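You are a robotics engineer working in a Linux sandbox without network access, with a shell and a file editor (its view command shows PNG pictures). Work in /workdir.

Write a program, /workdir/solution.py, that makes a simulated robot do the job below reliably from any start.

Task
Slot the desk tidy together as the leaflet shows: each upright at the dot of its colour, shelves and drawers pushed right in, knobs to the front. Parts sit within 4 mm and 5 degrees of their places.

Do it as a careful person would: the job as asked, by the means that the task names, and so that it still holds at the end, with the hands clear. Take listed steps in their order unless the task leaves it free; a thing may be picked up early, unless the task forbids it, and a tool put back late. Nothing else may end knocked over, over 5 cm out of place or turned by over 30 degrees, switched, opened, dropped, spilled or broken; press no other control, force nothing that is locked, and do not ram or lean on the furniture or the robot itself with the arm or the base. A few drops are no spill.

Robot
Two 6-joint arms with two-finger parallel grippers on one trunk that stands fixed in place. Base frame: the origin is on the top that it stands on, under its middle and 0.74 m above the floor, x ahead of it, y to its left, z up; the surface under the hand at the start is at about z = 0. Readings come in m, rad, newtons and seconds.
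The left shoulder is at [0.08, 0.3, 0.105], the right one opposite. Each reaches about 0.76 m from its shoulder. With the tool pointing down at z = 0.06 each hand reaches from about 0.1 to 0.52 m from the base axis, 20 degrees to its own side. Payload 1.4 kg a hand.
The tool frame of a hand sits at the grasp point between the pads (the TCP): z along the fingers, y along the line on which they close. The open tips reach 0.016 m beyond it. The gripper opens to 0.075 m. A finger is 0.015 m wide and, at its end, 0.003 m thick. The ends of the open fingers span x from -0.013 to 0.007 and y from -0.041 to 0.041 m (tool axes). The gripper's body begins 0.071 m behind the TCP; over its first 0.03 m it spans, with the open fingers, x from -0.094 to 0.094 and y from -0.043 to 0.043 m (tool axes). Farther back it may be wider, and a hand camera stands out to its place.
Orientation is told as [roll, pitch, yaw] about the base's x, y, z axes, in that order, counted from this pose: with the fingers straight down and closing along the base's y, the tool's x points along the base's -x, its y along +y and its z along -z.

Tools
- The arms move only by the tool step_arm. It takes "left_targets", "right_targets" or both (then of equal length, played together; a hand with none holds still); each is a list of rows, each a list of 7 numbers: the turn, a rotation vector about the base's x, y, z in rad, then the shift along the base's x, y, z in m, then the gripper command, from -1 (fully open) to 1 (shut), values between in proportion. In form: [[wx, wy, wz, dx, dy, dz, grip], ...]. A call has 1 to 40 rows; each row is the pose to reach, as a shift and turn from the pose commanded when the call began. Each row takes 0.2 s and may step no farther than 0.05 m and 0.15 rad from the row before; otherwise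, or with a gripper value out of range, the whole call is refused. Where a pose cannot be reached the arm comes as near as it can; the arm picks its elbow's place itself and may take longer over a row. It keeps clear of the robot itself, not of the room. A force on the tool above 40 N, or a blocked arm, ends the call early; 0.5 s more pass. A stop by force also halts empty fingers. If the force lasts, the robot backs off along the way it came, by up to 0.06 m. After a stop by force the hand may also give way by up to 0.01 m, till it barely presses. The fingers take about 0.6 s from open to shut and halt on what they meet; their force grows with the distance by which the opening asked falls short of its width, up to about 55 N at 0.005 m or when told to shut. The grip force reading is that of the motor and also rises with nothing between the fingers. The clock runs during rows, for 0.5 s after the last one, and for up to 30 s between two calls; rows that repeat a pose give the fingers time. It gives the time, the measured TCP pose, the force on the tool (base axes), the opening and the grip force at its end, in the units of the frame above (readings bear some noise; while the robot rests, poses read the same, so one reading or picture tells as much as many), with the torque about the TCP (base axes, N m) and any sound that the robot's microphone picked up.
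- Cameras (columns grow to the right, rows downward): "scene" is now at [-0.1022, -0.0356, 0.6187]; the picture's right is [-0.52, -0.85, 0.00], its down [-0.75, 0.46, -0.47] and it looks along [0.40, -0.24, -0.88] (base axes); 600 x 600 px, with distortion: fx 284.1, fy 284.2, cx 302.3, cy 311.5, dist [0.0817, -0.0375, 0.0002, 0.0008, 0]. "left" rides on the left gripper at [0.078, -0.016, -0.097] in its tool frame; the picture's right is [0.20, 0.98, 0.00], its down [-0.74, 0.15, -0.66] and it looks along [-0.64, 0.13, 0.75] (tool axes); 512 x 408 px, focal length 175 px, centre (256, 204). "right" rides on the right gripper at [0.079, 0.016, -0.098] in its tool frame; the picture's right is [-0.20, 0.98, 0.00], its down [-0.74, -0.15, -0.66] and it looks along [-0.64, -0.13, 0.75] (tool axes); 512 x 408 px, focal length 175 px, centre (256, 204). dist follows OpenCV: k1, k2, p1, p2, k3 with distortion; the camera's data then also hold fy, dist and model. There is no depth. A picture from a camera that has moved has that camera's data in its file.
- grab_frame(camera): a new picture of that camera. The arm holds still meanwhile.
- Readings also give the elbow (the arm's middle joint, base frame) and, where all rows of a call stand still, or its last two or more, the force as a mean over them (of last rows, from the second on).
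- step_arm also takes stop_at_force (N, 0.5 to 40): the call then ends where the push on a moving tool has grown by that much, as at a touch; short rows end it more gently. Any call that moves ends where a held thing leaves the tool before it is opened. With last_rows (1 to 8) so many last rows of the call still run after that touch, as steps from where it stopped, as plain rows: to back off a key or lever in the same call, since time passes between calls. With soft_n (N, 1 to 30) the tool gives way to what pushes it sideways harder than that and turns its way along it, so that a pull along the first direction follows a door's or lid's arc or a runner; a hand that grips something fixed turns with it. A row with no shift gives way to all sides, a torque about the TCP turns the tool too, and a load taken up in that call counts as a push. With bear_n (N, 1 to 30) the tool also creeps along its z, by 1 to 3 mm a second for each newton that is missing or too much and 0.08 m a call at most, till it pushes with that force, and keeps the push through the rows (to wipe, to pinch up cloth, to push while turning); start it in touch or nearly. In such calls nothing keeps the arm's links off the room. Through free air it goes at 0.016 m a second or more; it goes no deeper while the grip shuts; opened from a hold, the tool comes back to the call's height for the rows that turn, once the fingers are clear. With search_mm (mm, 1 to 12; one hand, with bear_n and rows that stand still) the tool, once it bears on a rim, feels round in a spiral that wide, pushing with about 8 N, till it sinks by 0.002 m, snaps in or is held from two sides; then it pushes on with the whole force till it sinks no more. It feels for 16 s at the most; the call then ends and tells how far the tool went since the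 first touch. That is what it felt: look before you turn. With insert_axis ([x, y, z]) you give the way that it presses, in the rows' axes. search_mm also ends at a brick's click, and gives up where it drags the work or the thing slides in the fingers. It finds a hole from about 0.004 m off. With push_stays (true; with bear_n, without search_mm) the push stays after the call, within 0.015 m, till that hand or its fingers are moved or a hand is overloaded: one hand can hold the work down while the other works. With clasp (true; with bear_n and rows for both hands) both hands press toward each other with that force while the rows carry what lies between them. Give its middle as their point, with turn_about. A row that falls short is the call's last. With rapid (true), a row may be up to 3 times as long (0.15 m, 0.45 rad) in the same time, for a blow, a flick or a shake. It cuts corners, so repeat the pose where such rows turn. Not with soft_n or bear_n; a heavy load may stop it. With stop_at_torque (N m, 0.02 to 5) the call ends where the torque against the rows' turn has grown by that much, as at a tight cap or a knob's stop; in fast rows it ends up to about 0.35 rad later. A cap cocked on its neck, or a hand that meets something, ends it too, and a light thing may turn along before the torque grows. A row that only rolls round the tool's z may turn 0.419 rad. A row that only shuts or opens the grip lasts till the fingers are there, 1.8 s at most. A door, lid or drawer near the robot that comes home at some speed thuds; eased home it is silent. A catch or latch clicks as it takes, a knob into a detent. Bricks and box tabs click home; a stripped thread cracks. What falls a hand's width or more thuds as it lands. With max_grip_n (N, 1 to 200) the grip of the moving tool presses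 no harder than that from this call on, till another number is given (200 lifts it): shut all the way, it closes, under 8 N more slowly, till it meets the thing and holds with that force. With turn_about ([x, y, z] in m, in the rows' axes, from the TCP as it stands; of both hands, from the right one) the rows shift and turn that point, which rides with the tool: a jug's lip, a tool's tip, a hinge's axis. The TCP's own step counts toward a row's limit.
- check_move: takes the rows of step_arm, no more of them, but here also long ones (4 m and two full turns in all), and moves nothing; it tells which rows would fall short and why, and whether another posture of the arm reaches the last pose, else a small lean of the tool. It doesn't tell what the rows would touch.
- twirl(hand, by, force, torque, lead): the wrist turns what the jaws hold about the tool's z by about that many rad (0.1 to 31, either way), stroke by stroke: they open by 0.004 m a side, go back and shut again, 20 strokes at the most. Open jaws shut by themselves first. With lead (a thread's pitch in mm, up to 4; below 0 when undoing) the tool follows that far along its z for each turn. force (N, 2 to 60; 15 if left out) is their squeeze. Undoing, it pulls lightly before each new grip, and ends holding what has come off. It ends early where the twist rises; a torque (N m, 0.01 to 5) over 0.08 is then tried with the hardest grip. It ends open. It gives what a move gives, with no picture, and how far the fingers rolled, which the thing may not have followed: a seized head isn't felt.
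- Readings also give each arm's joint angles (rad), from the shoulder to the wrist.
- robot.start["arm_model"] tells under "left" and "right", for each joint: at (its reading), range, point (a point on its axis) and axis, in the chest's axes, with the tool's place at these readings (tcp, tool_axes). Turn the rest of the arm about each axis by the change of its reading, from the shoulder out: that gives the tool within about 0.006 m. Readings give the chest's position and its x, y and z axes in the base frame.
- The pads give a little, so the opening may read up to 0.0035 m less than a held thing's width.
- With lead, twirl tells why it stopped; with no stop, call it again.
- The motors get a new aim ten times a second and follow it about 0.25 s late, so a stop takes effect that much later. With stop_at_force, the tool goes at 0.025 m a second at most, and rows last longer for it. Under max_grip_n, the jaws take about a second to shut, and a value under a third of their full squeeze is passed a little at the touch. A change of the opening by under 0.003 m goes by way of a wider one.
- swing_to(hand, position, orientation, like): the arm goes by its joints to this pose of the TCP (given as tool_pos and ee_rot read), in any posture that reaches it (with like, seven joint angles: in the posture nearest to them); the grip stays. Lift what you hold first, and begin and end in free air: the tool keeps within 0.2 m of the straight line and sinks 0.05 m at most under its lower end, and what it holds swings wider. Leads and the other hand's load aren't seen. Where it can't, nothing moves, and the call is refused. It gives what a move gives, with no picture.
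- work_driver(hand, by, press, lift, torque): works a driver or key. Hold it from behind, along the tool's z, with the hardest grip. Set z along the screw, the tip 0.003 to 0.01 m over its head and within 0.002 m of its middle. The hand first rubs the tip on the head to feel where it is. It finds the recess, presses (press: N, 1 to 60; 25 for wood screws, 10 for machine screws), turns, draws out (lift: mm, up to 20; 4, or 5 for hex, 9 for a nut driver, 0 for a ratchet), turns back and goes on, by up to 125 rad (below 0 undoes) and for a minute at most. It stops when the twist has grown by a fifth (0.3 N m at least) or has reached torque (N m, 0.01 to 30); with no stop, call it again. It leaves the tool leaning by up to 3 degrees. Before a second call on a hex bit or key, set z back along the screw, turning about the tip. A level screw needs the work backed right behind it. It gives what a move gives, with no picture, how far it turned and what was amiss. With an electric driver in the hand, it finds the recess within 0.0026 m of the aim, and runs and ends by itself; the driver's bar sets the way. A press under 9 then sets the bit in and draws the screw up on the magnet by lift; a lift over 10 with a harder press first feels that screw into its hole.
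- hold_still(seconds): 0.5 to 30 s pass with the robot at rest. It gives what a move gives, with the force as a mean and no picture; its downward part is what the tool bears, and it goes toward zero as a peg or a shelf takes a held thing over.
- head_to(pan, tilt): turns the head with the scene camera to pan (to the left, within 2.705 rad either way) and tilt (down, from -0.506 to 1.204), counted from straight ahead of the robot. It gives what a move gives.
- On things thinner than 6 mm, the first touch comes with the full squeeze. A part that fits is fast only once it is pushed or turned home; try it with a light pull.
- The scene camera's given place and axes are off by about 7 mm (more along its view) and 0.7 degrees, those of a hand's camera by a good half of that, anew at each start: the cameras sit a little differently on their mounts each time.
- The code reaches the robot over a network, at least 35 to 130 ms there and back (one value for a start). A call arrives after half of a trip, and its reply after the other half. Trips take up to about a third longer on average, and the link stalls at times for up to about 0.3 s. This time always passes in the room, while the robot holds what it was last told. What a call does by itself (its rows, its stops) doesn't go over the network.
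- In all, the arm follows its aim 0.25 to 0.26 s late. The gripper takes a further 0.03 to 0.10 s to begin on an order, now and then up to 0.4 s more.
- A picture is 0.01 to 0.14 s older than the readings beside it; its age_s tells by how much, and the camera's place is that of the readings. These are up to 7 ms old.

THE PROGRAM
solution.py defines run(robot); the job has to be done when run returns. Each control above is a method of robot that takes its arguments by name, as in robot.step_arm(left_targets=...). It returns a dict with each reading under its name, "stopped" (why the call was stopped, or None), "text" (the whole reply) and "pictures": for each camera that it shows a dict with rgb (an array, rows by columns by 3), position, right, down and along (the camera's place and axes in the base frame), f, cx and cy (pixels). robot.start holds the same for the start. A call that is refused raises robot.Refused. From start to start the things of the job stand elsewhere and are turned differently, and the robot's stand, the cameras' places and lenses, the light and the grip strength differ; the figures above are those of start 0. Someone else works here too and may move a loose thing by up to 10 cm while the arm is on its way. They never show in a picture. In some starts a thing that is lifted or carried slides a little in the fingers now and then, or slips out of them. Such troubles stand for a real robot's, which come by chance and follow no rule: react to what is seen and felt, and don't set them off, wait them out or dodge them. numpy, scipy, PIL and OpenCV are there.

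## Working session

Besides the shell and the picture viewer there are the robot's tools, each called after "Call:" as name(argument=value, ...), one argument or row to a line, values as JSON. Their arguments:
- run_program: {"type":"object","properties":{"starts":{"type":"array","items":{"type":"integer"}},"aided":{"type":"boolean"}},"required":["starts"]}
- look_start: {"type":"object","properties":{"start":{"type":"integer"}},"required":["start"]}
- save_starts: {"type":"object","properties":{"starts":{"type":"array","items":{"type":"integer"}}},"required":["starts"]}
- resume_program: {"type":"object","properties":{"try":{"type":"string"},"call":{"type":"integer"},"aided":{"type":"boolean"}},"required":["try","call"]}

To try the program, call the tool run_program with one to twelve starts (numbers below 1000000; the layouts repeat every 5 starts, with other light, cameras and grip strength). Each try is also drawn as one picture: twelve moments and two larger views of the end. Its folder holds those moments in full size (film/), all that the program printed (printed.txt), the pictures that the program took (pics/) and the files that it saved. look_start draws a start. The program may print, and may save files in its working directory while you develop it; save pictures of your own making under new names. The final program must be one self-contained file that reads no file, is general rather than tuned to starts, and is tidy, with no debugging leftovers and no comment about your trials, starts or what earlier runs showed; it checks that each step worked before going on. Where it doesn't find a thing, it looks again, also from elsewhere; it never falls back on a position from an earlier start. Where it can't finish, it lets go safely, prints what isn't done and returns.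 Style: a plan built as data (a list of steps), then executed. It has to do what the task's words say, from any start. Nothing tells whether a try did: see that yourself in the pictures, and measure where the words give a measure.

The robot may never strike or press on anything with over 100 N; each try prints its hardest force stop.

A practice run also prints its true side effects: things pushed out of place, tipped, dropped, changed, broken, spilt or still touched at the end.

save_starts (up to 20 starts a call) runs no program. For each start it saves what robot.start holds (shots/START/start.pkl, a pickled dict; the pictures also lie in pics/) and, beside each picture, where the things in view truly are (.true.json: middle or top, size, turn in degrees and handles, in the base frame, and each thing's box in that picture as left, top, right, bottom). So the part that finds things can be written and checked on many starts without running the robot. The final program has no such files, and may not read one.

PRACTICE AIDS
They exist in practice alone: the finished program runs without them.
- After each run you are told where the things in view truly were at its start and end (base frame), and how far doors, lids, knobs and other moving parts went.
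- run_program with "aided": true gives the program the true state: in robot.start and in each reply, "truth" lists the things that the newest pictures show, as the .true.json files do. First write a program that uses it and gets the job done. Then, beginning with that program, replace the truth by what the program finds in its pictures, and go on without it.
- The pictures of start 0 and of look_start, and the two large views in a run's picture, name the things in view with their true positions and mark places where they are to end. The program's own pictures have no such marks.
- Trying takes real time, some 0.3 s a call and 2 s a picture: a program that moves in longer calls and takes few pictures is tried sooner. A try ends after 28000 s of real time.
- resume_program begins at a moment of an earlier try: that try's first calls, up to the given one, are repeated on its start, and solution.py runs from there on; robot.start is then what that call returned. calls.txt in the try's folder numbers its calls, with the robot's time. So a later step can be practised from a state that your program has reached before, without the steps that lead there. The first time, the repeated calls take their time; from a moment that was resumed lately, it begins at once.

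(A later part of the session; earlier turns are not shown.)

```bash
cd /workdir; sed -n 1560,2120p /tmp/final_try.py
```

```text
            self.park(self.other(arm))
        self.travel(arm, arm.solve(arm.link.eased(pose)))

    # ------------------------------------------------------------ looking

    def stand(self, thing, pose, spread):
        """Takes a thing to stand at a pose, give or take some millimetres."""
        thing.put(None, pose)
        self.doubt.widen(thing, (spread, spread, spread / 2))

    def locate(self, view, root, area, tilt):
        """The likeliest pose of a thing in an area of the table, and the share of its outline that is found there."""
        others, found = self.strangers(root), [(0.0, 0.0, np.eye(4))]
        hidden = view.blind | view.covered([apply(pose, shape.hull.corners) for shape, pose in others], 0)
        turned = spin(z=-np.pi / 2 if root.place is None else heading(root.place))
        for colour, place in likely_places(view, self.group(root, turned), hidden, area, 4):
            place = place @ turned
            pixels_per_mm = view.pixels_per_mm(apply(place, root.shape.middle))
            twists = freedom(place, (4 + tilt, 4 + tilt, 4 * tilt), (tilt, tilt, 5))
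            fit = Fit(view, self.group(root, place), twists, others, round(4 + (8 + 3 * tilt) * pixels_per_mm))
            if colour > 0.12 and fit.count > 30:
                found.append((fit.quality + colour, fit.quality, fit.motion @ place))
        _, quality, pose = max(found, key=itemgetter(0))
        return pose, quality

    def find(self, eye, view, root, area=None, play=1):
        """Finds a standing thing in a camera's picture and learns from that; gives the share of its outline seen.

        It is sought where it stood, then in an area of the table (two corners) or else round its old place.
        play is how much the camera may be bent away from its pose, counted from that of a hand in free air.
        """
        noise = eye.give @ eye.give.T * play ** 2

        def aligned():
            view.pose = eye.camera
            rows, loose = self.doubt.rows(eye, root), freedom(root.place, (3, 3, 0), (0, 0, 1.2))
            spread = rows @ self.doubt.matrix @ rows.T + noise + loose @ loose.T
            fit = Fit(view, self.group(root, root.place), np.linalg.cholesky(spread), self.strangers(root),
                      6 if eye is self.head else 16)
            return fit

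        fit = None if root.place is None else aligned()
        if fit is None or fit.quality < 0.6:
            area = root.place[:2, 3] + [[-0.13], [0.13]] if area is None else area
            pose, quality = self.locate(view, root, area, max(self.doubt.tilt(eye), 0.7))
            if quality > max(LIKELY, fit.quality + 0.08 if fit else 0):
                if fit is None or not self.doubt.explains(eye, root, unscrew(pose @ inverse(root.place)), 25 * noise):
                    self.stand(root, pose, 60)
                self.doubt.learn(eye, root, unscrew(pose @ inverse(root.place)), 25 * noise)
                fit = aligned()
        if fit is None or not fit.is_likely:
            return 0.0
        seen = inverse(view.pose) @ fit.motion @ root.place
        self.doubt.widen(root, (0.3, 0.3, 0.1))
        self.doubt.widen(eye, 0.01 if eye is self.head else 0.08)
        self.doubt.learn(eye, root, unscrew(fit.motion), (fit.doubt + noise) * (SURE / fit.quality) ** 4)
        view.pose = eye.camera
        root.seat = root.place if eye is self.head else view.pose @ seen
        return fit.quality

    def glance(self, area=None):
        """Looks over the whole table for things that are no longer where they were."""
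        view = self.head.look()
        for root in self.standing():
            self.find(self.head, view, root, area)
        self.zones = leaflet_zones(view)

    def sight(self, arm, root, play=1):
        """Finds a thing that sits in no other in a new picture of a hand's camera; gives that picture or None."""
        view = arm.look()
        if root.carrier is not None:
            view.blind |= self.other(arm).covers(view, 1)
            return view if self.refit(view, root, UNSEATED, 0.5) else None
        if self.doubt.tilt(arm) > 1.2:
            spreads, groups = self.doubt.spreads(arm), [self.group(thing, thing.place) for thing in self.standing()]
            arm.correct(spreads @ likely_bearing(view, groups, arm.twists @ spreads))
        return view if self.find(arm, view, root, play=play) else None

    def refit(self, view, part, spreads, least_quality):
        """Corrects a part's seat by a picture, trying wider (mm, degrees) spreads as needed; tells if it was found."""
        others, fits = [thing.body for thing in self.known() if thing is not part], []
        pixels_per_mm = view.pixels_per_mm(part.middle)
        for shifts, turns in spreads:
            reach = round(3 + 2 * pixels_per_mm * (np.max(shifts) + np.max(turns)))
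            fits.append(Fit(view, [part.body], freedom(part.pose, shifts, turns), others, reach))
            if fits[-1].quality > SURE:
                break
        fit = fits[int(np.argmax([fit.quality - 0.04 * rank for rank, fit in enumerate(fits)]))]
        if fit.quality > least_quality:
            part.seat = part.seat @ inverse(part.pose) @ fit.motion @ part.pose
        return fit.quality > least_quality

    def viewpoints(self, point, size=0.0, facing=None, best_lean=15):
        """Hands and free poses, the best first, from which a thing of some size at a point can be seen."""
        options = []
        for arm, swing, lean, far in product(self.arms, range(-80, 81, 20), range(-15, 61, 15), (0.07, 0.11, 0.17)):
            outward = (point - arm.link.foot)[:2]
            ahead = np.arctan2(outward[1], outward[0]) if facing is None else facing
            pose = grip_pose(point / MM, ahead / DEG + swing, lean) @ shift(-0.2 * size, 0, -far)
            room = hand_room(arm, pose)
            if room > 0.05 and not self.carried(arm):
                cost = 0.003 * abs(lean - best_lean) + 0.002 * abs(swing) + 0.6 * abs(far - 0.1) + 0.3 * norm(outward)
                options.append((min(room, 0.15) - cost, arm, pose))
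        given = []
        for arm, pose in best_first(options):
            if (all(apart(pose, earlier) > 0.08 for earlier in given)
                    and Sweep(arm, self.obstacles(), arm.width).gaps(arm.solve([pose])).min() > 0.025):
                given.append(pose)
                yield arm, pose

    def inspect(self, root, accept=lambda view: True):
        """Looks at a standing thing from close by, from several sides if need be."""
        height = max(apply(pose, shape.hull.corners)[:, 2].max() for shape, pose in self.group(root, np.eye(4)))
        for _ in range(2):
            for arm, pose in islice(self.viewpoints(apply(root.pose, 0.7 * height * Z), height), 3):
                self.reach(arm, pose)
                view = self.sight(arm, root)
                if view and accept(view):
                    return
            self.stand_back()
            self.glance(TABLE)
        raise Trouble(f"the {root.name} cannot be made out")


# ---------------------------------------------------------------- the first look round

ASIDE = np.array([0.9, 0.6, 0.7, 1.3, 1.57, 0.0])


def clear_the_view(bench):
    for arm in bench.arms:
        arm.find_fingers(View(bench.robot.start["pictures"][arm.hand]))
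        arm.glide(arm.link.eased(shift(z=0.09) @ arm.pose), 0.015)
        arm.glide(arm.link.eased(shift(z=0.03) @ arm.pose, 0.3), 0.02)
    bench.stand_back()


def views_of_the_table(bench):
    """Cameras in turn, with the area to search: the head with the arms moved aside or itself turned, then the hands."""
    pan, tilt = bench.robot.start["head pan, tilt"]
    yield bench.head, TABLE
    for arm in sorted(bench.arms, key=lambda arm: -arm.link.side * pan):
        bench.travel(arm, ASIDE)
        yield bench.head, TABLE
        bench.park(arm)
    for swing in (0.6, -0.6, 0):
        bench.robot.head_to(pan=pan + swing, tilt=tilt)
        yield bench.head, TABLE
    for y in sorted((0, -0.3, 0.3, -0.6, 0.6), key=lambda y: -y * pan):
        for arm, pose in islice(bench.viewpoints(np.array([0.3, y, 0.14]), 0.2), 2):
            bench.reach(arm, pose)
            yield arm, np.c_[TABLE[:, 0], (y - 0.25, y + 0.25)]


def sort_uprights(bench, view):
    """Reads the colour on top of each upright in the holder; tells whether all four are plain."""
    uprights = [bench.things[colour + " upright"] for colour in SLOT_X]
    seats, mark = [upright.seat for upright in uprights], grid((-1.5, 0, 1.5), (5, 9, 13), [148]) * MM
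    votes = np.array([view.likeness_at(apply(upright.pose, mark), view.blind).mean(0) for upright in uprights])
    votes = votes[:, [PAINT_INDEX[colour] for colour in SLOT_X]]
    order = max(permutations(range(4)), key=lambda order: votes[order, range(4)].sum())
    for upright, place in zip(uprights, order):
        upright.seat = seats[place]
    return np.sort(votes[order, range(4)])[1] > 0.15


def survey(bench, step):
    clear_the_view(bench)
    missing, doubtful = [bench.things[name] for name in STANDING], []
    for eye, area in views_of_the_table(bench):
        view = eye.look()
        for root in missing:
            if 0 < bench.find(eye, view, root, area) < (0.5 if eye is bench.head else 1):
                doubtful.append(root)
        missing = [root for root in missing if root.place is None]
        if not missing:
            break
    else:
        raise Trouble("not found: " + ", ".join(root.name for root in missing))
    for root in doubtful:
        bench.inspect(root)
    bench.inspect(bench.things["short holder"], partial(sort_uprights, bench))
    bench.inspect(bench.base)


# ---------------------------------------------------------------- a part that has got away

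def find_fallen(bench, part, spots):
    """Looks from more and more sides round some spots how a part lies; tells whether it was made out."""
    others = [thing for thing in bench.known() if thing is not part]
    lumps = [thing.corners for thing in others if thing.shape.paint != PAINT_INDEX["pine"]]
    lumps += [zone.corners for zone in bench.zones if part.shape.paint == PAINT_INDEX["white"]]
    views, before, quality = [bench.head.look()], part.body, 0
    for spot, lean, margin in zip(cycle(spots), (15, 30, 0, 45), (0.18, 0.18, 0.3, 0.3)):
        x, y, _ = part.middle if quality > 0.5 else spot
        for arm, pose in islice(bench.viewpoints(np.array([x, y, 0.13]), 0.12, None, lean), 3):
            bench.reach(arm, pose)
            views.append(arm.look())
        area = np.clip([np.min(spots, axis=0)[:2] - margin, np.max(spots, axis=0)[:2] + margin], *TABLE)
        quality, pose = likely_lie(views, before, [thing.body for thing in others], lumps, area,
                                   0.2 if part is bench.base else 0.03)
        part.seat = pose if quality > 0.5 else before[1]
        part.seat = shift(z=-min(part.corners[:, 2].min(), 0)) @ part.seat
        if quality > SURE:
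            break
    return quality > 0.5


def seek(bench, part, *spots):
    """Finds a part that may have left its place or seat, or have been lost at some other spots."""
    if isinstance(part.carrier, Thing) and all(norm((spot - part.middle)[:2]) < 0.025 for spot in spots):
        with suppress(Trouble):
            return bench.inspect(part.root, lambda view: bench.refit(view, part, SEATED, 0.6))
    part.put(Ground, part.pose)
    bench.stand_back()
    bench.glance()
    if not find_fallen(bench, part, [*spots, part.middle]):
        raise Trouble(f"the {part.name} is not to be found")
    if part.name in STANDING and apart(part.pose, flattened(part.pose)) < 0.011:
        bench.stand(part, flattened(part.pose), 4)


# ---------------------------------------------------------------- how each kind of part is held and fitted

@dataclass(frozen=True, eq=False)
class Grip:
    """The tool's pose on a part, the fingers' opening round it and on it (mm), the most that it is worth,
    and the direction in which the open fingers come off."""

    pose: np.ndarray
    opening: float
    thickness: float
    worth: float = 0.25
    way_out: tuple = (0, 0, 1)


@dataclass(frozen=True, eq=False)
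class Kind:
    """Lengths are in mm, angles in degrees and forces in N; poses and points are in the part's own frame.

    grips serve for fitting the part, spare_grips and waists only for moving it; lift takes it out of its holder.
    end is the middle of the end that goes in first, with x across the part's thickness, y along the end and
    z the way in. half is that end's half size, depth the way from the slot's mouth to home, and least_hold
    how far it has to be in before it is let go. push_at is where the fingertips push it home.
    The rest tells a Tuck how to go about it: which corners may lead, how the part is tilted and set in from
    the walls, from how far it comes, how it touches and pushes, and how it is shifted in each new try.
    """

    grips: list
    lift: float
    end: np.ndarray = None
    half: tuple = (0, 0)
    depth: float = 0
    least_hold: float = 0
    run_up: float = 6
    stand_off: float = 0
    corners: tuple = ((1, 1), (-1, -1), (1, -1), (-1, 1))
    tilt: tuple = (6, 0)
    inset: tuple = (3, 0)
    backing: float = 0
    weigh: float = 0
    touch: tuple = (1.5, 1.5)
    force: float = 1.5
    wiggle: float = 0.7
    push_at: tuple = None
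    spare_grips: tuple = ()
    waists: tuple = ()
    offsets: tuple = (0, 0, -1, 1, 1, -1, 0, 0)
    straddle: float = 0

    @property
    def slides_level(self):
        return abs(self.end[2, 2]) < 0.5


def end_frame(point, across, way):
    return at(*point) @ frame(np.c_[across, cross(way, across), way])


def plate_grips(opening, *rows):
    """Grips from above on a plate that faces y, looking along it either way: (offset, height, lean)."""
    return [Grip(grip_pose((side * x, 0, z), 90 - 90 * side, lean), opening, 6)
            for x, z, lean in rows for side in (1, -1)]


def tip_grips(point, leans, *sizes, facing=90):
    """Grips told by the point where the fingertips come."""
    return [Grip(grip_pose(point, facing, lean) @ at(z=-16), *sizes) for lean in leans]


def waists(axis, thickness, *points):
    """Places at which a part is so thick along an axis, and may be pinched from any side."""
    return [(axis, thickness, point) for point in points]


@cache
def pinches(kind, shape):
    """The grips on a part's waists with which the open hand stays off the part."""
    grips = []
    for (axis, thickness, point), lean, roll in product(kind.waists, np.arange(0, 360, 22.5) * DEG, (0, np.pi)):
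        opening, depth = min(thickness + 20, 75), 3 - 6 * min(abs(np.sin(lean)), abs(np.cos(lean)))
        pose = end_frame(point, np.roll(axis, -1), np.roll(axis, 1)) @ spin(y=lean) @ spin(z=roll) @ at(z=depth - 16)
        edges = np.concatenate([apply(inverse(pose @ at(z=-back)), shape.points) for back in (0, 10, 25)])
        if min(hull.distance(edges).min() for hull in gripper_hulls(opening)) > 2 * MM:
            grips.append(Grip(pose, opening, thickness, 0.25 * (opening - thickness) / 20 + 0.05, tuple(-pose[:3, 2])))
    return grips


def slot_grips(x, y, leans, *sizes):
    """Grips on the base with the fingers in two of its slots."""
    return [Grip(grip_pose((x, side * y - 3, 24), -90 * side, lean), *sizes) for lean in leans for side in (-1, 1)]


BASE = Kind(
    grips=slot_grips(0, 0, (0, 12, 22, 30, -15), 69, 64) + slot_grips(-66.5, 0, (0, 15, -15), 56, 51, 0.06)
    + slot_grips(66.5, 0, (0, 15, -15), 56, 51, 0.06),
    lift=25)

BOARD = Kind(
    grips=plate_grips(24, (-10, 92, 12), (-10, 92, 0), (-10, 92, 25), (-10, 108, 38), (-10, 108, -12), (-10, 108, 50),
                      (-50, 92, 12), (-50, 108, 38)),
    lift=26, end=end_frame((0, 0, 6), Y, -Z), half=(3, 80), depth=14, least_hold=14, tilt=(7, 3), inset=(3, 4),
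    push_at=(0, 0, 124), waists=waists(Y, 6, *grid((-78, 0, 78), [0], (35, 100))))

BOARD_TOP = replace(BOARD, end=end_frame((0, -3, 116), X, -Y), depth=6, force=1, push_at=(0, 3, 118))

UPRIGHT = Kind(
    grips=[Grip(grip_pose((0, y, z), facing, lean), 24, 9) for y, z, facing, lean in (
        (-8, 122, 90, 12), (-8, 124, 90, 0), (-12, 118, 90, 25), (-15, 115, 90, 37), (-20, 110, 90, 50),
        (-25, 105, 90, 62), (8, 126, -90, 0), (8, 126, -90, 15), (8, 126, -90, 30))],
    lift=26, end=end_frame((0, -3, 6), X, -Z), half=(4.5, 33), depth=14, least_hold=14, stand_off=25,
    corners=((1, 1), (-1, 1)), tilt=(7, 7), backing=6, wiggle=1.2, push_at=(0, 9, 148),
    waists=waists(Y, 66, (0, -3, 10)) + waists(X, 9, *grid([0], (-22, 22), (35, 83)), (0, 0, 126)))

RAIL = Kind(
    grips=plate_grips(24, (0, 48, 15), (0, 48, 0), (-10, 42, 15), (0, 48, 30), (0, 48, 45), (0, 50, 55), (0, 35, 0),
                      (0, 35, 12), (-60, 32, 30), (-60, 32, 45)),
    lift=26, end=end_frame((0, 0, 14), Y, -Z), half=(3, 100), depth=14, least_hold=12, run_up=20, tilt=(8, 0),
    wiggle=0.5, push_at=(0, 0, 66), offsets=(0, 2, -2, 0, -3.5, 3.5, 1, -1), straddle=14,
    waists=waists(Z, 40, *grid((-66, 66), [0], [20])) + waists(Y, 6, *grid((-70, 0, 70), [0], [20])))

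PANEL = Kind(
    grips=plate_grips(22, (0, 56, 28), (-10, 58, 15), (-15, 45, 15), (-15, 45, 30), (-22, 68, 0), (0, 56, 45),
                      (-20, 34, 15), (8, 35, 0), (0, 35, 10)),
    lift=26, end=end_frame((0, 0, 0), Y, -Z), half=(3, 35), depth=103, least_hold=25, run_up=8, corners=((1, 1),),
    tilt=(1.5, 0), inset=(2, 0), touch=(-1, 0), push_at=(0, 0, 62),
    waists=waists(X, 70, (0, 0, 12), (0, 0, 37)) + waists(Z, 63, (0, 0, 31.5))
    + waists(Y, 6, *grid((-18, 18), [0], (18, 52))))

SHELF = Kind(
    grips=[grip for lean, y in ((25, -39), (15, -39), (35, -37), (5, -38), (45, -34.5))
           for grip in tip_grips((0, y, -5), [lean], 72, 57)],
    lift=22, end=end_frame((0, 45, 3), -Z, Y), half=(3, 28.5), depth=90, least_hold=22, corners=((1, 1), (-1, 1)),
    tilt=(7, 0), touch=(3, 1), force=1, wiggle=1.2, push_at=(0, -45, 3),
    spare_grips=tip_grips((0, 38, -2), (0, -15, 15, -30), 72, 57)
    + tip_grips((0, 0, 2), (0, 15, 30, -15), 72, 57, 0.03),
    waists=waists(X, 57, *grid([0], (-28, 0, 28), [3])) + waists(Z, 6, *grid((-12, 12), (-28, 28), [3])))

DRAWER = Kind(
    grips=tip_grips((0, -32, 8), (25, 35, 15, 45, 5), 68, 49),
    lift=22, end=end_frame((0, 44, 17.5), X, Y), half=(24.5, 17.5), depth=89, least_hold=34, corners=((1, 1), (-1, 1)),
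    tilt=(6, 6), inset=(2, 5), weigh=0.8, touch=(4, 0.6), force=1, push_at=(0, -56, 18),
    spare_grips=tip_grips((0, 0, 8), (0, 20, -20, 40), 68, 49) + tip_grips((0, 30, 8), (0, -20, -35), 68, 49)
    + [grip for x in (-23, 23) for grip in tip_grips((x, 0, 19), (0, 20, -20, 40), 16, 3, 0.05)]
    + [grip for facing in (0, 180) for grip in tip_grips((0, 42.5, 22), (0, 20, 35), 16, 3, 0.05, facing=facing)],
    waists=waists(X, 49, *grid([0], (-28, 0, 28), [17])) + waists(Z, 35, *grid((-12, 12), (-28, 28), [17.5])))


@dataclass(frozen=True, eq=False)
class Step:
    """One line of the plan: an action, and for a part: which ones would do, their kind and the home in the base."""

    title: str
    action: object
    parts: tuple = ()
    kind: Kind = None
    home: np.ndarray = None

    @cached_property
    def mouth(self):
        """Where the part's leading end enters, in the base's frame."""
        return self.home @ self.kind.end @ at(z=-self.kind.depth)

    def seat(self, depth, corner=(0, 0)):
        """The part's pose in the base at some depth, tilted so that a corner leads."""
        tilt = np.multiply(self.kind.tilt, corner) * DEG
        return self.mouth @ at(z=depth) @ spin(tilt[1], -tilt[0]) @ inverse(self.kind.end)

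    def depth_of(self, seat):
        """How far in the middle of the leading end is, for a pose of the part in the base."""
        return (inverse(self.mouth) @ seat @ self.kind.end)[2, 3] / MM


# ---------------------------------------------------------------- choosing hands, grips and places

AMPLE, ENOUGH, SCANT = 0.02, 0.0, -0.04
FARTHEST = 0.45


@dataclass(eq=False)
class Hold:
    """A hand and its grip on a part, and how deep the part can be held in its slot.

    Once the part is taken, origin is the carrier and seat that it came from. first_seat is its pose in the hand
    as it was taken, and last_seat that after it last slid.
    """

    arm: Arm
    part: Thing
    kind: Kind
    grip: Grip
    depth: float = 0
    origin: tuple = None
    first_seat: np.ndarray = None
    last_seat: np.ndarray = None

    @property
    def is_firm(self):
        return abs(self.arm.opening / MM - self.grip.thickness + 0.7) < min(2.5, self.grip.thickness / 2)

    @property
    def tool(self):
        """The tool's pose for taking the part from where it stands."""
        return self.part.pose @ self.grip.pose


def built_before(bench, step):
    """What stands in the base when a step comes up, in the base's frame."""
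    earlier = [(bench.things[done.parts[0]].shape.hull, done.home) for done in FITTINGS[:FITTINGS.index(step)]]
    return [(bench.base.shape.hull, np.eye(4)), *earlier]


@cache
def held_depths(bench, step):
    """For each grip: how far the part can go in before the fingers, opened a little, would meet the tidy."""
    kind, depths = step.kind, np.r_[0:step.kind.depth:2, step.kind.depth]
    found = []
    for grip in kind.grips:
        skin = apply(grip.pose, gripper_skin(grip.thickness + 8))
        gaps = gaps_to(built_before(bench, step), np.array([apply(step.seat(depth), skin) for depth in depths])).min(0)
        found.append(np.r_[-1, depths][np.argmin(np.r_[gaps, 0] > 2.5 * MM)])
    return found


def standing_poses(pose, kind):
    """The part's poses that the hand has to reach exactly to take it up or put it down."""
    return np.stack([pose, at(z=kind.lift / 2) @ pose], axis=-3)


def fitting_poses(step, depth):
    """The part's seats that the hand has to reach, for each corner that may lead: tilted before the mouth, and in."""
    return np.array([[step.seat(-step.kind.run_up, corner), step.seat(0), step.seat(depth)]
                     for corner in step.kind.corners[:2]])


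def rooms_at(bench, grips, poses):
    """The least room that each hand has with each grip over the last axis of some poses of a part."""
    return np.array([[hand_room(arm, poses @ grip.pose).min(-1) for grip in grips] for arm in bench.arms])


def is_clear(bench, hold, poses, margin, but=()):
    """Whether the open hand stays off everything else at some poses of the part."""
    sweep = Sweep(hold.arm, bench.obstacles([hold.part, hold.arm, *but]), hold.grip.opening * MM)
    return sweep.gaps(hold.arm.link.joints(poses @ hold.grip.pose)).min() > margin


def takings(bench, part, kind, grips, but=()):
    """The room that each hand has with each grip to take a part from where it stands; -1 where it cannot."""
    poses, margin = standing_poses(part.pose, kind), -1.5 * MM if part.carrier is Ground else MM
    rooms = rooms_at(bench, grips, poses)
    for (a, g), room in np.ndenumerate(rooms):
        hold = Hold(bench.arms[a], part, kind, grips[g])
        if room <= SCANT or part.carrier is hold.arm or not is_clear(bench, hold, poses, margin, but):
            rooms[a, g] = -1
        elif part.root.carrier is not None:
            rooms[a, g] = min(room, hand_room(hold.arm, over(hold, 35)) + 0.03)
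    return rooms


def fittings(bench, step, bases):
    """The room that each hand has with each grip to fit a part, for some poses of the base."""
    return np.hstack([rooms_at(bench, [grip], bases[:, None, None] @ fitting_poses(step, depth)).max(-1)
                      - (depth < step.kind.least_hold)
                      for grip, depth in zip(step.kind.grips, held_depths(bench, step))])


def merit(grips, taking, putting):
    """How good each hand and grip is (first two axes): its least room, counted less for later grips."""
    rank = np.arange(len(grips))[:, None] / len(grips)
    room = np.minimum(np.minimum(taking[..., None], putting) + 0.02, [[grip.worth] for grip in grips])
    return np.minimum(room, room * (1 - 0.3 * rank))


def best_hold(bench, step, parts, least, anywhere=False):
    """The best way to take one of some parts from where it stands (or from anywhere) into its place."""
    kind, options = step.kind, []
    fitting = fittings(bench, step, bench.base.pose[None])
    for part in parts:
        taking = np.ones(fitting.shape[:2]) if anywhere else takings(bench, part, kind, kind.grips)
        options += [(score, Hold(bench.arms[a], part, kind, kind.grips[g], held_depths(bench, step)[g]))
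                    for (a, g, _), score in np.ndenumerate(merit(kind.grips, taking, fitting)) if score > least]
    for (hold,) in best_first(options):
        poses = bench.base.pose @ fitting_poses(step, hold.depth)[:, :2]
        roomiest = poses[hand_room(hold.arm, poses @ hold.grip.pose).min(1).argmax()]
        if is_clear(bench, hold, roomiest, 4 * MM, bench.arms):
            return hold
    return None


def table_poses(bench, shape, xs, headings):
    """Poses for a shape on what surely is table: between the arms' stands, or between things that stand on it."""
    ys = np.concatenate([(-0.38, 0.38), *(thing.corners[:, 1] for thing in bench.standing())])
    rows = grid(xs, np.arange(ys.min(), ys.max(), xs[1] - xs[0]), headings * DEG)
    poses = frames(about(2, rows[:, 2]), rows * (1, 1, 0))
    reach = apply_each(poses, shape.hull.corners)[..., 1]
    return poses[(reach.min(1) > ys.min()) & (reach.max(1) < ys.max())]


def gaps_round(bench, poses, points, but):
    """How far some points of a thing would stay from all else and from the table's back, for each of some poses."""
    placed = apply_each(poses, points)
    return np.minimum(gaps_to(bench.obstacles(but), placed).min(0), FARTHEST + 0.01 - placed[..., 0].max(1))


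WORKING_AREA = Hull(np.r_[grid((-111, 111), (-58, 58), (0, 20)), grid((-105, 105), [-150], (25, 60))] * MM)


def table_places(bench, part, lie=np.eye(4)):
    """Free poses on the table for a part that lies in some way, clear of the room that is needed round the base."""
    poses = table_poses(bench, part.shape, np.arange(0.15, 0.42, 0.02), np.arange(-135, -44, 22.5)) @ lie
    poses[:, 2, 3] -= apply_each(poses, part.shape.hull.corners)[..., 2].min(1)
    poses = poses[gaps_round(bench, poses, part.shape.hull.dots(0.02), [part]) > 0.025]
    return poses[WORKING_AREA.distance(apply(inverse(bench.base.pose), poses[:, :3, 3])) > 0.07]


def stopovers(bench, part, kind):
    """Free places, as (carrier, seat), where a part can be put down and taken up anew."""
    if kind is SHELF:
        places = [(bench.things["shelf rest"], at(x, 0, 14)) for x in (-88, 0, 88)]
        places += [(bench.things[name], at(x, y, 20)) for name, y in (("long holder", -33), ("short holder", -28))
                   for x in (-45, 0, 45)]
        points = part.shape.hull.dots(0.01)
        return [(carrier, seat) for carrier, seat in places
                if gaps_round(bench, (carrier.pose @ seat)[None], points, [part, carrier])[0] > 0.015]
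    return [(None, pose) for pose in table_places(bench, part)] if kind is DRAWER else []


def best_stopover(bench, step, parts, spare_grips, least):
    """A hold on one of some parts, and the putting down after which it can be taken to its place."""
    kind, options = step.kind, []
    fitting = fittings(bench, step, bench.base.pose[None])
    for part in parts:
        places = stopovers(bench, part, kind)
        if not places:
            continue
        grips = [*kind.grips, *spare_grips]
        poses = np.array([seat if carrier is None else carrier.pose @ seat for carrier, seat in places])
        there = rooms_at(bench, grips, standing_poses(poses, kind))
        onward = np.minimum(there[:, :len(kind.grips)] - 0.02, fitting + 0.02).max((0, 1))
        score = merit(grips, takings(bench, part, kind, grips), np.minimum(there, onward) - 0.02)
        score = np.minimum(score, score * (1 - 0.5 * norm(poses[:, :3, 3] - part.pose[:3, 3])))
```

```bash
cd /workdir; sed -n 2120,2500p /tmp/final_try.py
```

```text
        score = np.minimum(score, score * (1 - 0.5 * norm(poses[:, :3, 3] - part.pose[:3, 3])))
        options += [(score[a, g, p], Hold(bench.arms[a], part, kind, grips[g]), places[p], poses[p])
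                    for a, g, p in np.argwhere(score > least)]
    for hold, place, pose in best_first(options)[:60]:
        with supposing(bench):
            hold.part.put(*place)
            if (is_clear(bench, hold, standing_poses(pose, kind), MM, place[:1])
                    and best_hold(bench, step, [hold.part], least)):
                return hold, partial(set_down, bench, *place)
    return None


def meeting_poses(bench, part):
    """Free poses for a part in the air between the arms, none of them far from upright."""
    rotations = Rotation.random(8000, random_state=0).as_matrix()
    rotations = rotations[rotations[:, 2, 2] > 0.6]
    middles = np.random.default_rng(0).uniform((0.22, -0.2, 0.12), (0.42, 0.2, 0.32), (len(rotations), 3))
    poses = frames(rotations, middles) @ shift(*-part.shape.middle)
    return poses[gaps_round(bench, poses, part.shape.hull.dots(0.03), [part, *bench.arms]) > 0.035]


def hands_apart(first, second):
    """How far from each other two hands stay, with two grips on a part, while one of them comes or goes."""
    ways = [inverse(first.pose) @ at(*np.multiply(second.way_out, back)) @ second.pose for back in (0, 20, 40)]
    skins = apply_each(np.array(ways), gripper_skin(second.opening))
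    return gaps_to([(hull, np.eye(4)) for hull in gripper_hulls(first.thickness + 10)], skins).min()


def best_handover(bench, step, part, grips, least):
    """A hold on a part, and the holding out after which the other hand can take it on.

    The other hand had best take it straight to its place; it may also pass it back once, or put it down.
    """
    kind, poses, options = step.kind, meeting_poses(bench, part), []
    may_relay = part.carrier not in bench.arms
    onward = np.minimum(rooms_at(bench, kind.grips, standing_poses(poses, kind)),
                        fittings(bench, step, bench.base.pose[None]))
    for (a, g), taking in np.ndenumerate(takings(bench, part, kind, grips)):
        if taking > least:
            hold, gaps = Hold(bench.arms[a], part, kind, grips[g]), [hands_apart(grips[g], grip) for grip in kind.grips]
            giving = np.minimum(hand_room(hold.arm, poses @ hold.grip.pose), 0.4)
            passing = np.minimum(onward[1 - a], 10 * np.c_[gaps] - 0.04).max(0).clip(min=0 if may_relay else -1)
            scores = np.minimum(np.minimum(giving, passing), min(taking + 0.06, hold.grip.worth))
            scores += 0.1 * (giving + min(taking, hold.grip.worth) - np.abs(poses[:, 1, 3]))
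            options += [(scores[p], hold, poses[p]) for p in np.argsort(-scores)[:4] if giving[p] > AMPLE]
    for hold, pose in best_first(options)[:24]:
        with supposing(bench):
            hold.arm.joints, hold.arm.opening = hold.arm.solve(pose @ hold.grip.pose), hold.grip.thickness * MM
            part.put(hold.arm, inverse(hold.grip.pose))
            if is_clear(bench, hold, pose[None], 0.025) and best_move(bench, step, AMPLE, may_relay):
                return hold, partial(hold_out, bench, pose)
    return None


def best_detour(bench, step, part, least):
    """A hold on a part that stands or lies awkwardly, and what to do with it so that it can be taken anew."""
    kind, grips = step.kind, pinches(step.kind, part.shape)
    grips = [grip for grip, rooms in zip(grips, takings(bench, part, kind, grips).T) if rooms.max() > SCANT]
    return (best_stopover(bench, step, [part], grips, ENOUGH)
            or best_handover(bench, step, part, [*kind.grips, *kind.spare_grips, *grips], least))


def best_move(bench, step, least, with_detours):
    """The next move for a step: a hold, and what to do with it first or None if the part can go straight in."""
    parts = bench.loose(step.parts)
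    parts = [part for part in parts if part.carrier in bench.arms] or parts
    if hold := best_hold(bench, step, parts, least):
        return hold, None
    if not best_hold(bench, step, parts[:1], least, anywhere=True):
        return None
    detours = (best_detour(bench, step, part, least) for part in parts if with_detours)
    return best_stopover(bench, step, parts, step.kind.spare_grips, least) or next(filter(None, detours), None)


@contextmanager
def supposing(bench):
    """Lets things and arms be moved in thought only."""
    before = [(thing, dict(vars(thing))) for thing in (*bench.things.values(), *bench.arms)]
    try:
        yield
    finally:
        for thing, state in before:
            vars(thing).update(state)


def fingertip_pushes(bench, step, part, depth, least):
    """Hands and tool poses (in the part's frame) with which the shut fingertips can push it from a depth to home."""
    kind, way, options = step.kind, step.kind.end[:3, 2], []
    seats = np.array([step.seat(depth - 12), step.seat((depth + kind.depth) / 2), step.seat(kind.depth + 1)])
    for facing, lean, roll in product(range(0, 360, 30), range(0, 61, 10), (0, 45, -45, 90, -90)):
        tool = grip_pose(kind.push_at - 5 * Z * kind.slides_level, facing, lean) @ spin(z=roll * DEG) @ at(z=-16)
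        tip = apply(tool, grid((-6, 6), (-3, 3), [16]) * MM)
        tool = shift(*way * (np.dot(kind.push_at, way) * MM - (tip @ way).max())) @ tool
        for arm in bench.arms:
            room = hand_room(arm, bench.base.pose @ seats @ tool).min()
            if room > least + 0.04:
                options.append((min(room, 0.2) + 0.15 * tool[:3, 2] @ way - 0.0004 * abs(roll), arm, tool))
    shank = gripper_skin(0)[gripper_skin(0)[:, 2] < 0]
    for arm, tool in best_first(options):
        joints = arm.link.joints(bench.base.pose @ seats @ tool)
        if (part.shape.hull.distance(apply(tool, shank)).min() > -MM
                and Sweep(arm, bench.obstacles([part]), 0).gaps(joints).min() > 2 * MM):
            yield arm, tool


def rehearse(bench, pose, least):
    """Whether all parts could be fitted with the base at a pose, the hands having some least room."""
    with supposing(bench):
        bench.base.put(None, pose)
        for step in FITTINGS:
            hold, interlude = best_move(bench, step, least, least < ENOUGH) or (None, None)
            if interlude:
                hold = best_hold(bench, step, [hold.part], least, anywhere=True)
            if hold is None:
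                return False
            hold.part.put(bench.base, step.home)
            if hold.depth < step.kind.depth and not any(fingertip_pushes(bench, step, hold.part, hold.depth, least)):
                return False
    return True


def step_scores(bench, poses):
    """For each step and each of some poses of the base: roughly how much room the hands would have."""
    scores, gone = [], [bench.base]
    for step in FITTINGS:
        kind, fitting, parts = step.kind, fittings(bench, step, poses), bench.loose(step.parts)
        taking = np.array([takings(bench, part, kind, [*kind.grips, *kind.spare_grips], gone) for part in parts])
        score = merit(kind.grips, taking[..., :len(kind.grips)].max(0), fitting).max((0, 1))
        if kind.spare_grips:
            share = np.where(taking.max(2).min(0) > 0, 0.6, 0.35)
            score = np.maximum(score, (share[:, None] * fitting.max(1).clip(max=0.3)).max(0) - 0.02)
        scores.append(np.maximum(score, 0.2 * fitting.max((0, 1)).clip(max=0.3) - 0.1 - (fitting.max((0, 1)) < AMPLE)))
        gone += parts
    return np.array(scores)


def base_poses(bench, points, margin):
    """Poses on the table at which some points of the base stay free, and how far these are from other things."""
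    poses = table_poses(bench, bench.base.shape, np.arange(0.22, 0.4, 0.015), np.arange(-172.5, 1, 7.5))
    poses = poses[gaps_round(bench, poses, points[::12], [bench.base]) > margin]
    gaps = gaps_round(bench, poses, points, [bench.base])
    return poses[gaps > margin], gaps[gaps > margin]


def carries(bench, poses):
    """For each of some poses: the best hold for carrying the base there, and how good that is."""
    putting = rooms_at(bench, BASE.grips, standing_poses(poses, BASE))
    merits = merit(BASE.grips, takings(bench, bench.base, BASE, BASE.grips), putting).reshape(-1, len(poses))
    holds = [Hold(arm, bench.base, BASE, grip) for arm in bench.arms for grip in BASE.grips]
    return [holds[index] for index in merits.argmax(0)], merits.max(0)


def best_base_pose(bench):
    """A free pose for the base at which the hands have most room for all steps."""
    poses, gaps = base_poses(bench, WORKING_AREA.dots(0.02), 0.01)
    scores = step_scores(bench, poses)
    total = scores.min(0) + 0.3 * scores.mean(0) + np.minimum(gaps, 0.03) - 0.03 * (carries(bench, poses)[1] < 0.03)
    total -= 0.15 * np.array([apart(bench.base.pose, pose) for pose in poses])
    best = []
    while len(best) < 14 and total.max(initial=-1) > -0.15:
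        best.append(total.argmax())
        distances = np.array([apart(poses[best[-1]], pose) for pose in poses])
        total -= np.where(distances < 0.03, 9, 0.03 * (distances < 0.1))
    for least, index in product((AMPLE, ENOUGH, SCANT / 2), best):
        if rehearse(bench, poses[index], least):
            return poses[index]
    raise Trouble("there is no place for the base at which the hands reach all parts")


def best_carry(bench, goal):
    """A hold on the base and the pose to carry it to: a goal, or else a free one on the way there."""
    poses = np.r_[goal[None], base_poses(bench, bench.base.shape.hull.dots(0.02), 0.02)[0]]
    holds, merits = carries(bench, poses)
    index = np.argmin([apart(pose, goal) for pose in poses] + (merits < 0.03) + 9 * (merits < 0))
    if merits[index] < 0:
        raise Trouble("no hand can carry the base")
    return holds[index], poses[index]


# ---------------------------------------------------------------- taking up and putting down

def drawn_back(hold, tool, clearance):
    """A tool pose at the part, drawn back until the fingertips are some mm clear of it."""
    way_out = hold.part.pose[:3, :3] @ hold.grip.way_out
    depth = min(np.max((hold.part.corners - tool[:3, 3]) @ way_out), 45 * MM)
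    return hold.arm.link.eased(shift(*way_out * max(depth + (16 + clearance) * MM, 0)) @ tool)


def over(hold, clearance):
    return drawn_back(hold, hold.tool, clearance)


def check_grip(hold):
    if not hold.is_firm:
        raise Trouble(f"the {hold.part.name} is not between the fingers")


def refit_held(bench, hold, view):
    """Learns from a picture whether a part has slid down or swung round in the fingers; tells if it was found."""
    arm, part, fits = hold.arm, hold.part, []
    near_finger = [0, 1, 2] if arm.hand == "left" else [3, 4, 5]
    view.blind = view.covered(apply(arm.pose, gripper_lumps(arm.opening)[near_finger + [6, 7]]), 1)
    others = [thing.body for thing in bench.known() if thing is not part]
    taken, closing = arm.pose @ hold.first_seat, arm.pose[:3, 1]
    up = taken[:3, :3] @ hold.grip.way_out
    pads = frame(np.c_[cross(closing, up), closing, up], apply(arm.pose, 8 * MM * Z))
    for start, shifts, turns, reach in ((arm.pose @ hold.last_seat, (0.7, 0.4, 0.8), (0.5, 0.5, 0.5), 4),
                                        (at(*-3 * up) @ taken, (2, 0.4, 5), (0.5, 3, 0.5), 24),
                                        (at(*-5 * up) @ taken, (3, 0.5, 9), (0.7, 10, 0.7), 44)):
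        fit = Fit(view, [(part.shape, start)], freedom(pads, shifts, turns), others, reach, HeldOutline)
        fits.append((fit.quality - 0.045 * len(fits), fit.motion @ start))
        if len(fits) > 1 and max(quality for quality, _ in fits) > 0.62:
            break
    quality, pose = max(fits, key=itemgetter(0))
    if quality > 0.35:
        part.seat = inverse(arm.pose) @ pose
        if quality > fits[0][0]:
            hold.last_seat = part.seat
    return quality > 0.35


def close_in(bench, hold):
    """Brings the open fingers round a part; tells False if that has been moved or the hand cannot get there."""
    arm, part, root, expected = hold.arm, hold.part, hold.part.root, hold.part.pose
    arm.set_fingers(hold.grip.opening * MM)
    bench.reach(arm, over(hold, 35))
    if not bench.sight(arm, root):
        arm.shun(arm.link.joints(hold.tool))
        if root.carrier is None:
            bench.inspect(root)
        elif root.carrier is Ground:
            seek(bench, root)
        return False
    if apart(expected, part.pose) > 0.025:
        return False
    arm.glide(over(hold, 8))
    view = bench.sight(arm, root)
    if not view or apart(expected, part.pose) > 0.03:
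        return False
    if part is not root and not bench.refit(view, part, SEATED, 0.35):
        seek(bench, part)
        return False
    if arm.settle(over(hold, 6), tolerance=1.3 * MM) < 5 * MM:
        arm.glide(hold.tool, 0.005)
        if apart(arm.pose, hold.tool) < 10 * MM:
            return True
        arm.glide(over(hold, 8))
    arm.shun(arm.link.joints(hold.tool))
    return False


def pick(bench, hold):
    """Takes a part up, or out of the other hand; tells False if the hold has to be chosen anew."""
    arm, part, root = hold.arm, hold.part, hold.part.root
    try:
        if not close_in(bench, hold):
            return False
    except Trouble:
        arm.shun(arm.link.joints(hold.tool))
        raise
    arm.set_fingers(0)
    astray = pose_twist(inverse(arm.pose) @ hold.tool)
    hold.origin = bench.hold.origin if bench.hold else (part.carrier, part.seat)
    hold.first_seat = hold.last_seat = twist_pose(astray * (1, 0, 1, 0, 1, 0)) @ inverse(hold.grip.pose)
    if bench.hold and not hold.is_firm:
        arm.set_fingers(hold.grip.opening * MM)
        arm.glide(over(hold, 20))
        return False
    if bench.hold:
        release(bench, arm, hold.first_seat)
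    part.put(arm, hold.first_seat)
    bench.hold = hold
    check_grip(hold)
    lifted = at(z=hold.kind.lift) @ arm.pose
    arm.glide(between(arm.pose, lifted, 0.6), 0.004)
    arm.settle(arm.link.eased(lifted, 0), tolerance=4 * MM)
    bench.doubt.widen(root, (1, 1, 0.3))
    check_grip(hold)
    if not refit_held(bench, hold, arm.look()):
        raise Trouble(f"the {part.name} does not show in the hand")
    return True


def release(bench, carrier, seat):
    """Opens the fingers round the held part, which now sits in a carrier or on the table, and lifts them clear."""
    hold, bench.hold = bench.hold, None
    arm, part = hold.arm, hold.part
    arm.relax()
    if carrier is None:
        bench.stand(part, seat, 4)
    else:
        part.put(carrier, seat)
    arm.set_fingers(min(hold.grip.thickness + 10, hold.grip.opening) * MM)
    arm.glide(drawn_back(hold, arm.pose, 10), 0.006)


def set_down(bench, carrier, seat):
    """Puts the held part down in a carrier or on the table, feeling round a little if it stays up."""
    hold = bench.hold
    arm, part = hold.arm, hold.part

    def tool(x=0, y=0, z=0):
        return at(x, y, z) @ (seat if carrier is None else carrier.pose @ seat) @ inverse(part.seat)

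    bench.reach(arm, tool(z=hold.kind.lift))
    check_grip(hold)
    view = arm.look()
    if isinstance(carrier, Thing):
        bench.find(arm, view, carrier)
    refit_held(bench, hold, view)
    for x, y in ((0, 0), (1, 1), (-1, -1), (1, -1), (-1, 1)):
        arm.settle(arm.link.eased(tool(x, y, hold.kind.lift - 5)), tolerance=2 * MM)
        arm.glide(tool(x, y, -4), 0.003)
        if (arm.pose - tool())[2, 3] < 9 * MM:
            break
    release(bench, carrier, seat)
    bench.sight(arm, part.root)


def hold_out(bench, pose):
    """Takes the held part to a pose in the air."""
    hold = bench.hold
    bench.reach(hold.arm, pose @ inverse(hold.part.seat))
    check_grip(hold)
    refit_held(bench, hold, hold.arm.look())


def put_away(bench):
    """Puts the held part back where it came from, or else on the table: upright, or as it hangs from the hand."""
    hold, choices = bench.hold, [bench.hold.origin]
    for carrier, lie in ((None, np.eye(4)), (Ground, grip_pose((0, 0, 0), 90, 0) @ hold.part.seat)):
        places = table_places(bench, hold.part, lie)
        rooms = hand_room(hold.arm, places @ inverse(hold.part.seat))
        choices += [(carrier, pose) for pose in places[np.argsort(-rooms)[:30:10]]]
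    for carrier, seat in choices:
        pose = seat if carrier is None else carrier.pose @ seat
        if bench.hold and hold.is_firm and is_clear(bench, hold, pose[None], -4 * MM):
            with suppress(Trouble):
                set_down(bench, carrier, seat)


def place_base(bench, step):
    """Carries the base to where the hands have room for all steps."""
    for _ in range(4):
        goal = best_base_pose(bench)
        hold, pose = best_carry(bench, goal)
        if pick(bench, hold):
            set_down(bench, None, pose)
            if apart(pose, goal) < 0.02 and rehearse(bench, bench.base.pose, SCANT / 2):
                return
    raise Trouble("the base cannot be brought within reach")


def fetch(bench, step):
    """Takes up a part for a step, by way of another place or hand if it cannot go straight to the tidy."""
    for _ in range(10):
        moves = (best_move(bench, step, least, least < ENOUGH) for least in (ENOUGH, SCANT / 4, SCANT))
        move = next(filter(None, moves), None)
        if move is None:
            raise Trouble(f"no hand can bring the {step.parts[0]} to its place")
        hold, interlude = move
        if pick(bench, hold):
            if interlude is None:
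                return
            interlude()
    raise Trouble(f"the {step.parts[0]} cannot be taken up")


# ---------------------------------------------------------------- fitting a part

class Tuck:
    """Works the held part into its slot, tilted so that one corner goes in first and finds the walls.

    The state tells where that corner is from its place at the mouth (u across, v along, w inward; mm), how the
    part is turned about it (degrees), and how it pushes (N). u and v count toward the walls at that corner.
    """

    def __init__(self, bench, step, corner, offset):
        self.bench, self.hold, self.step, self.kind = bench, bench.hold, step, step.kind
        self.signs = np.array([*corner, 1])
        self.turn_signs = np.array([corner[1], -corner[0], -corner[0] * corner[1]]) * DEG
```

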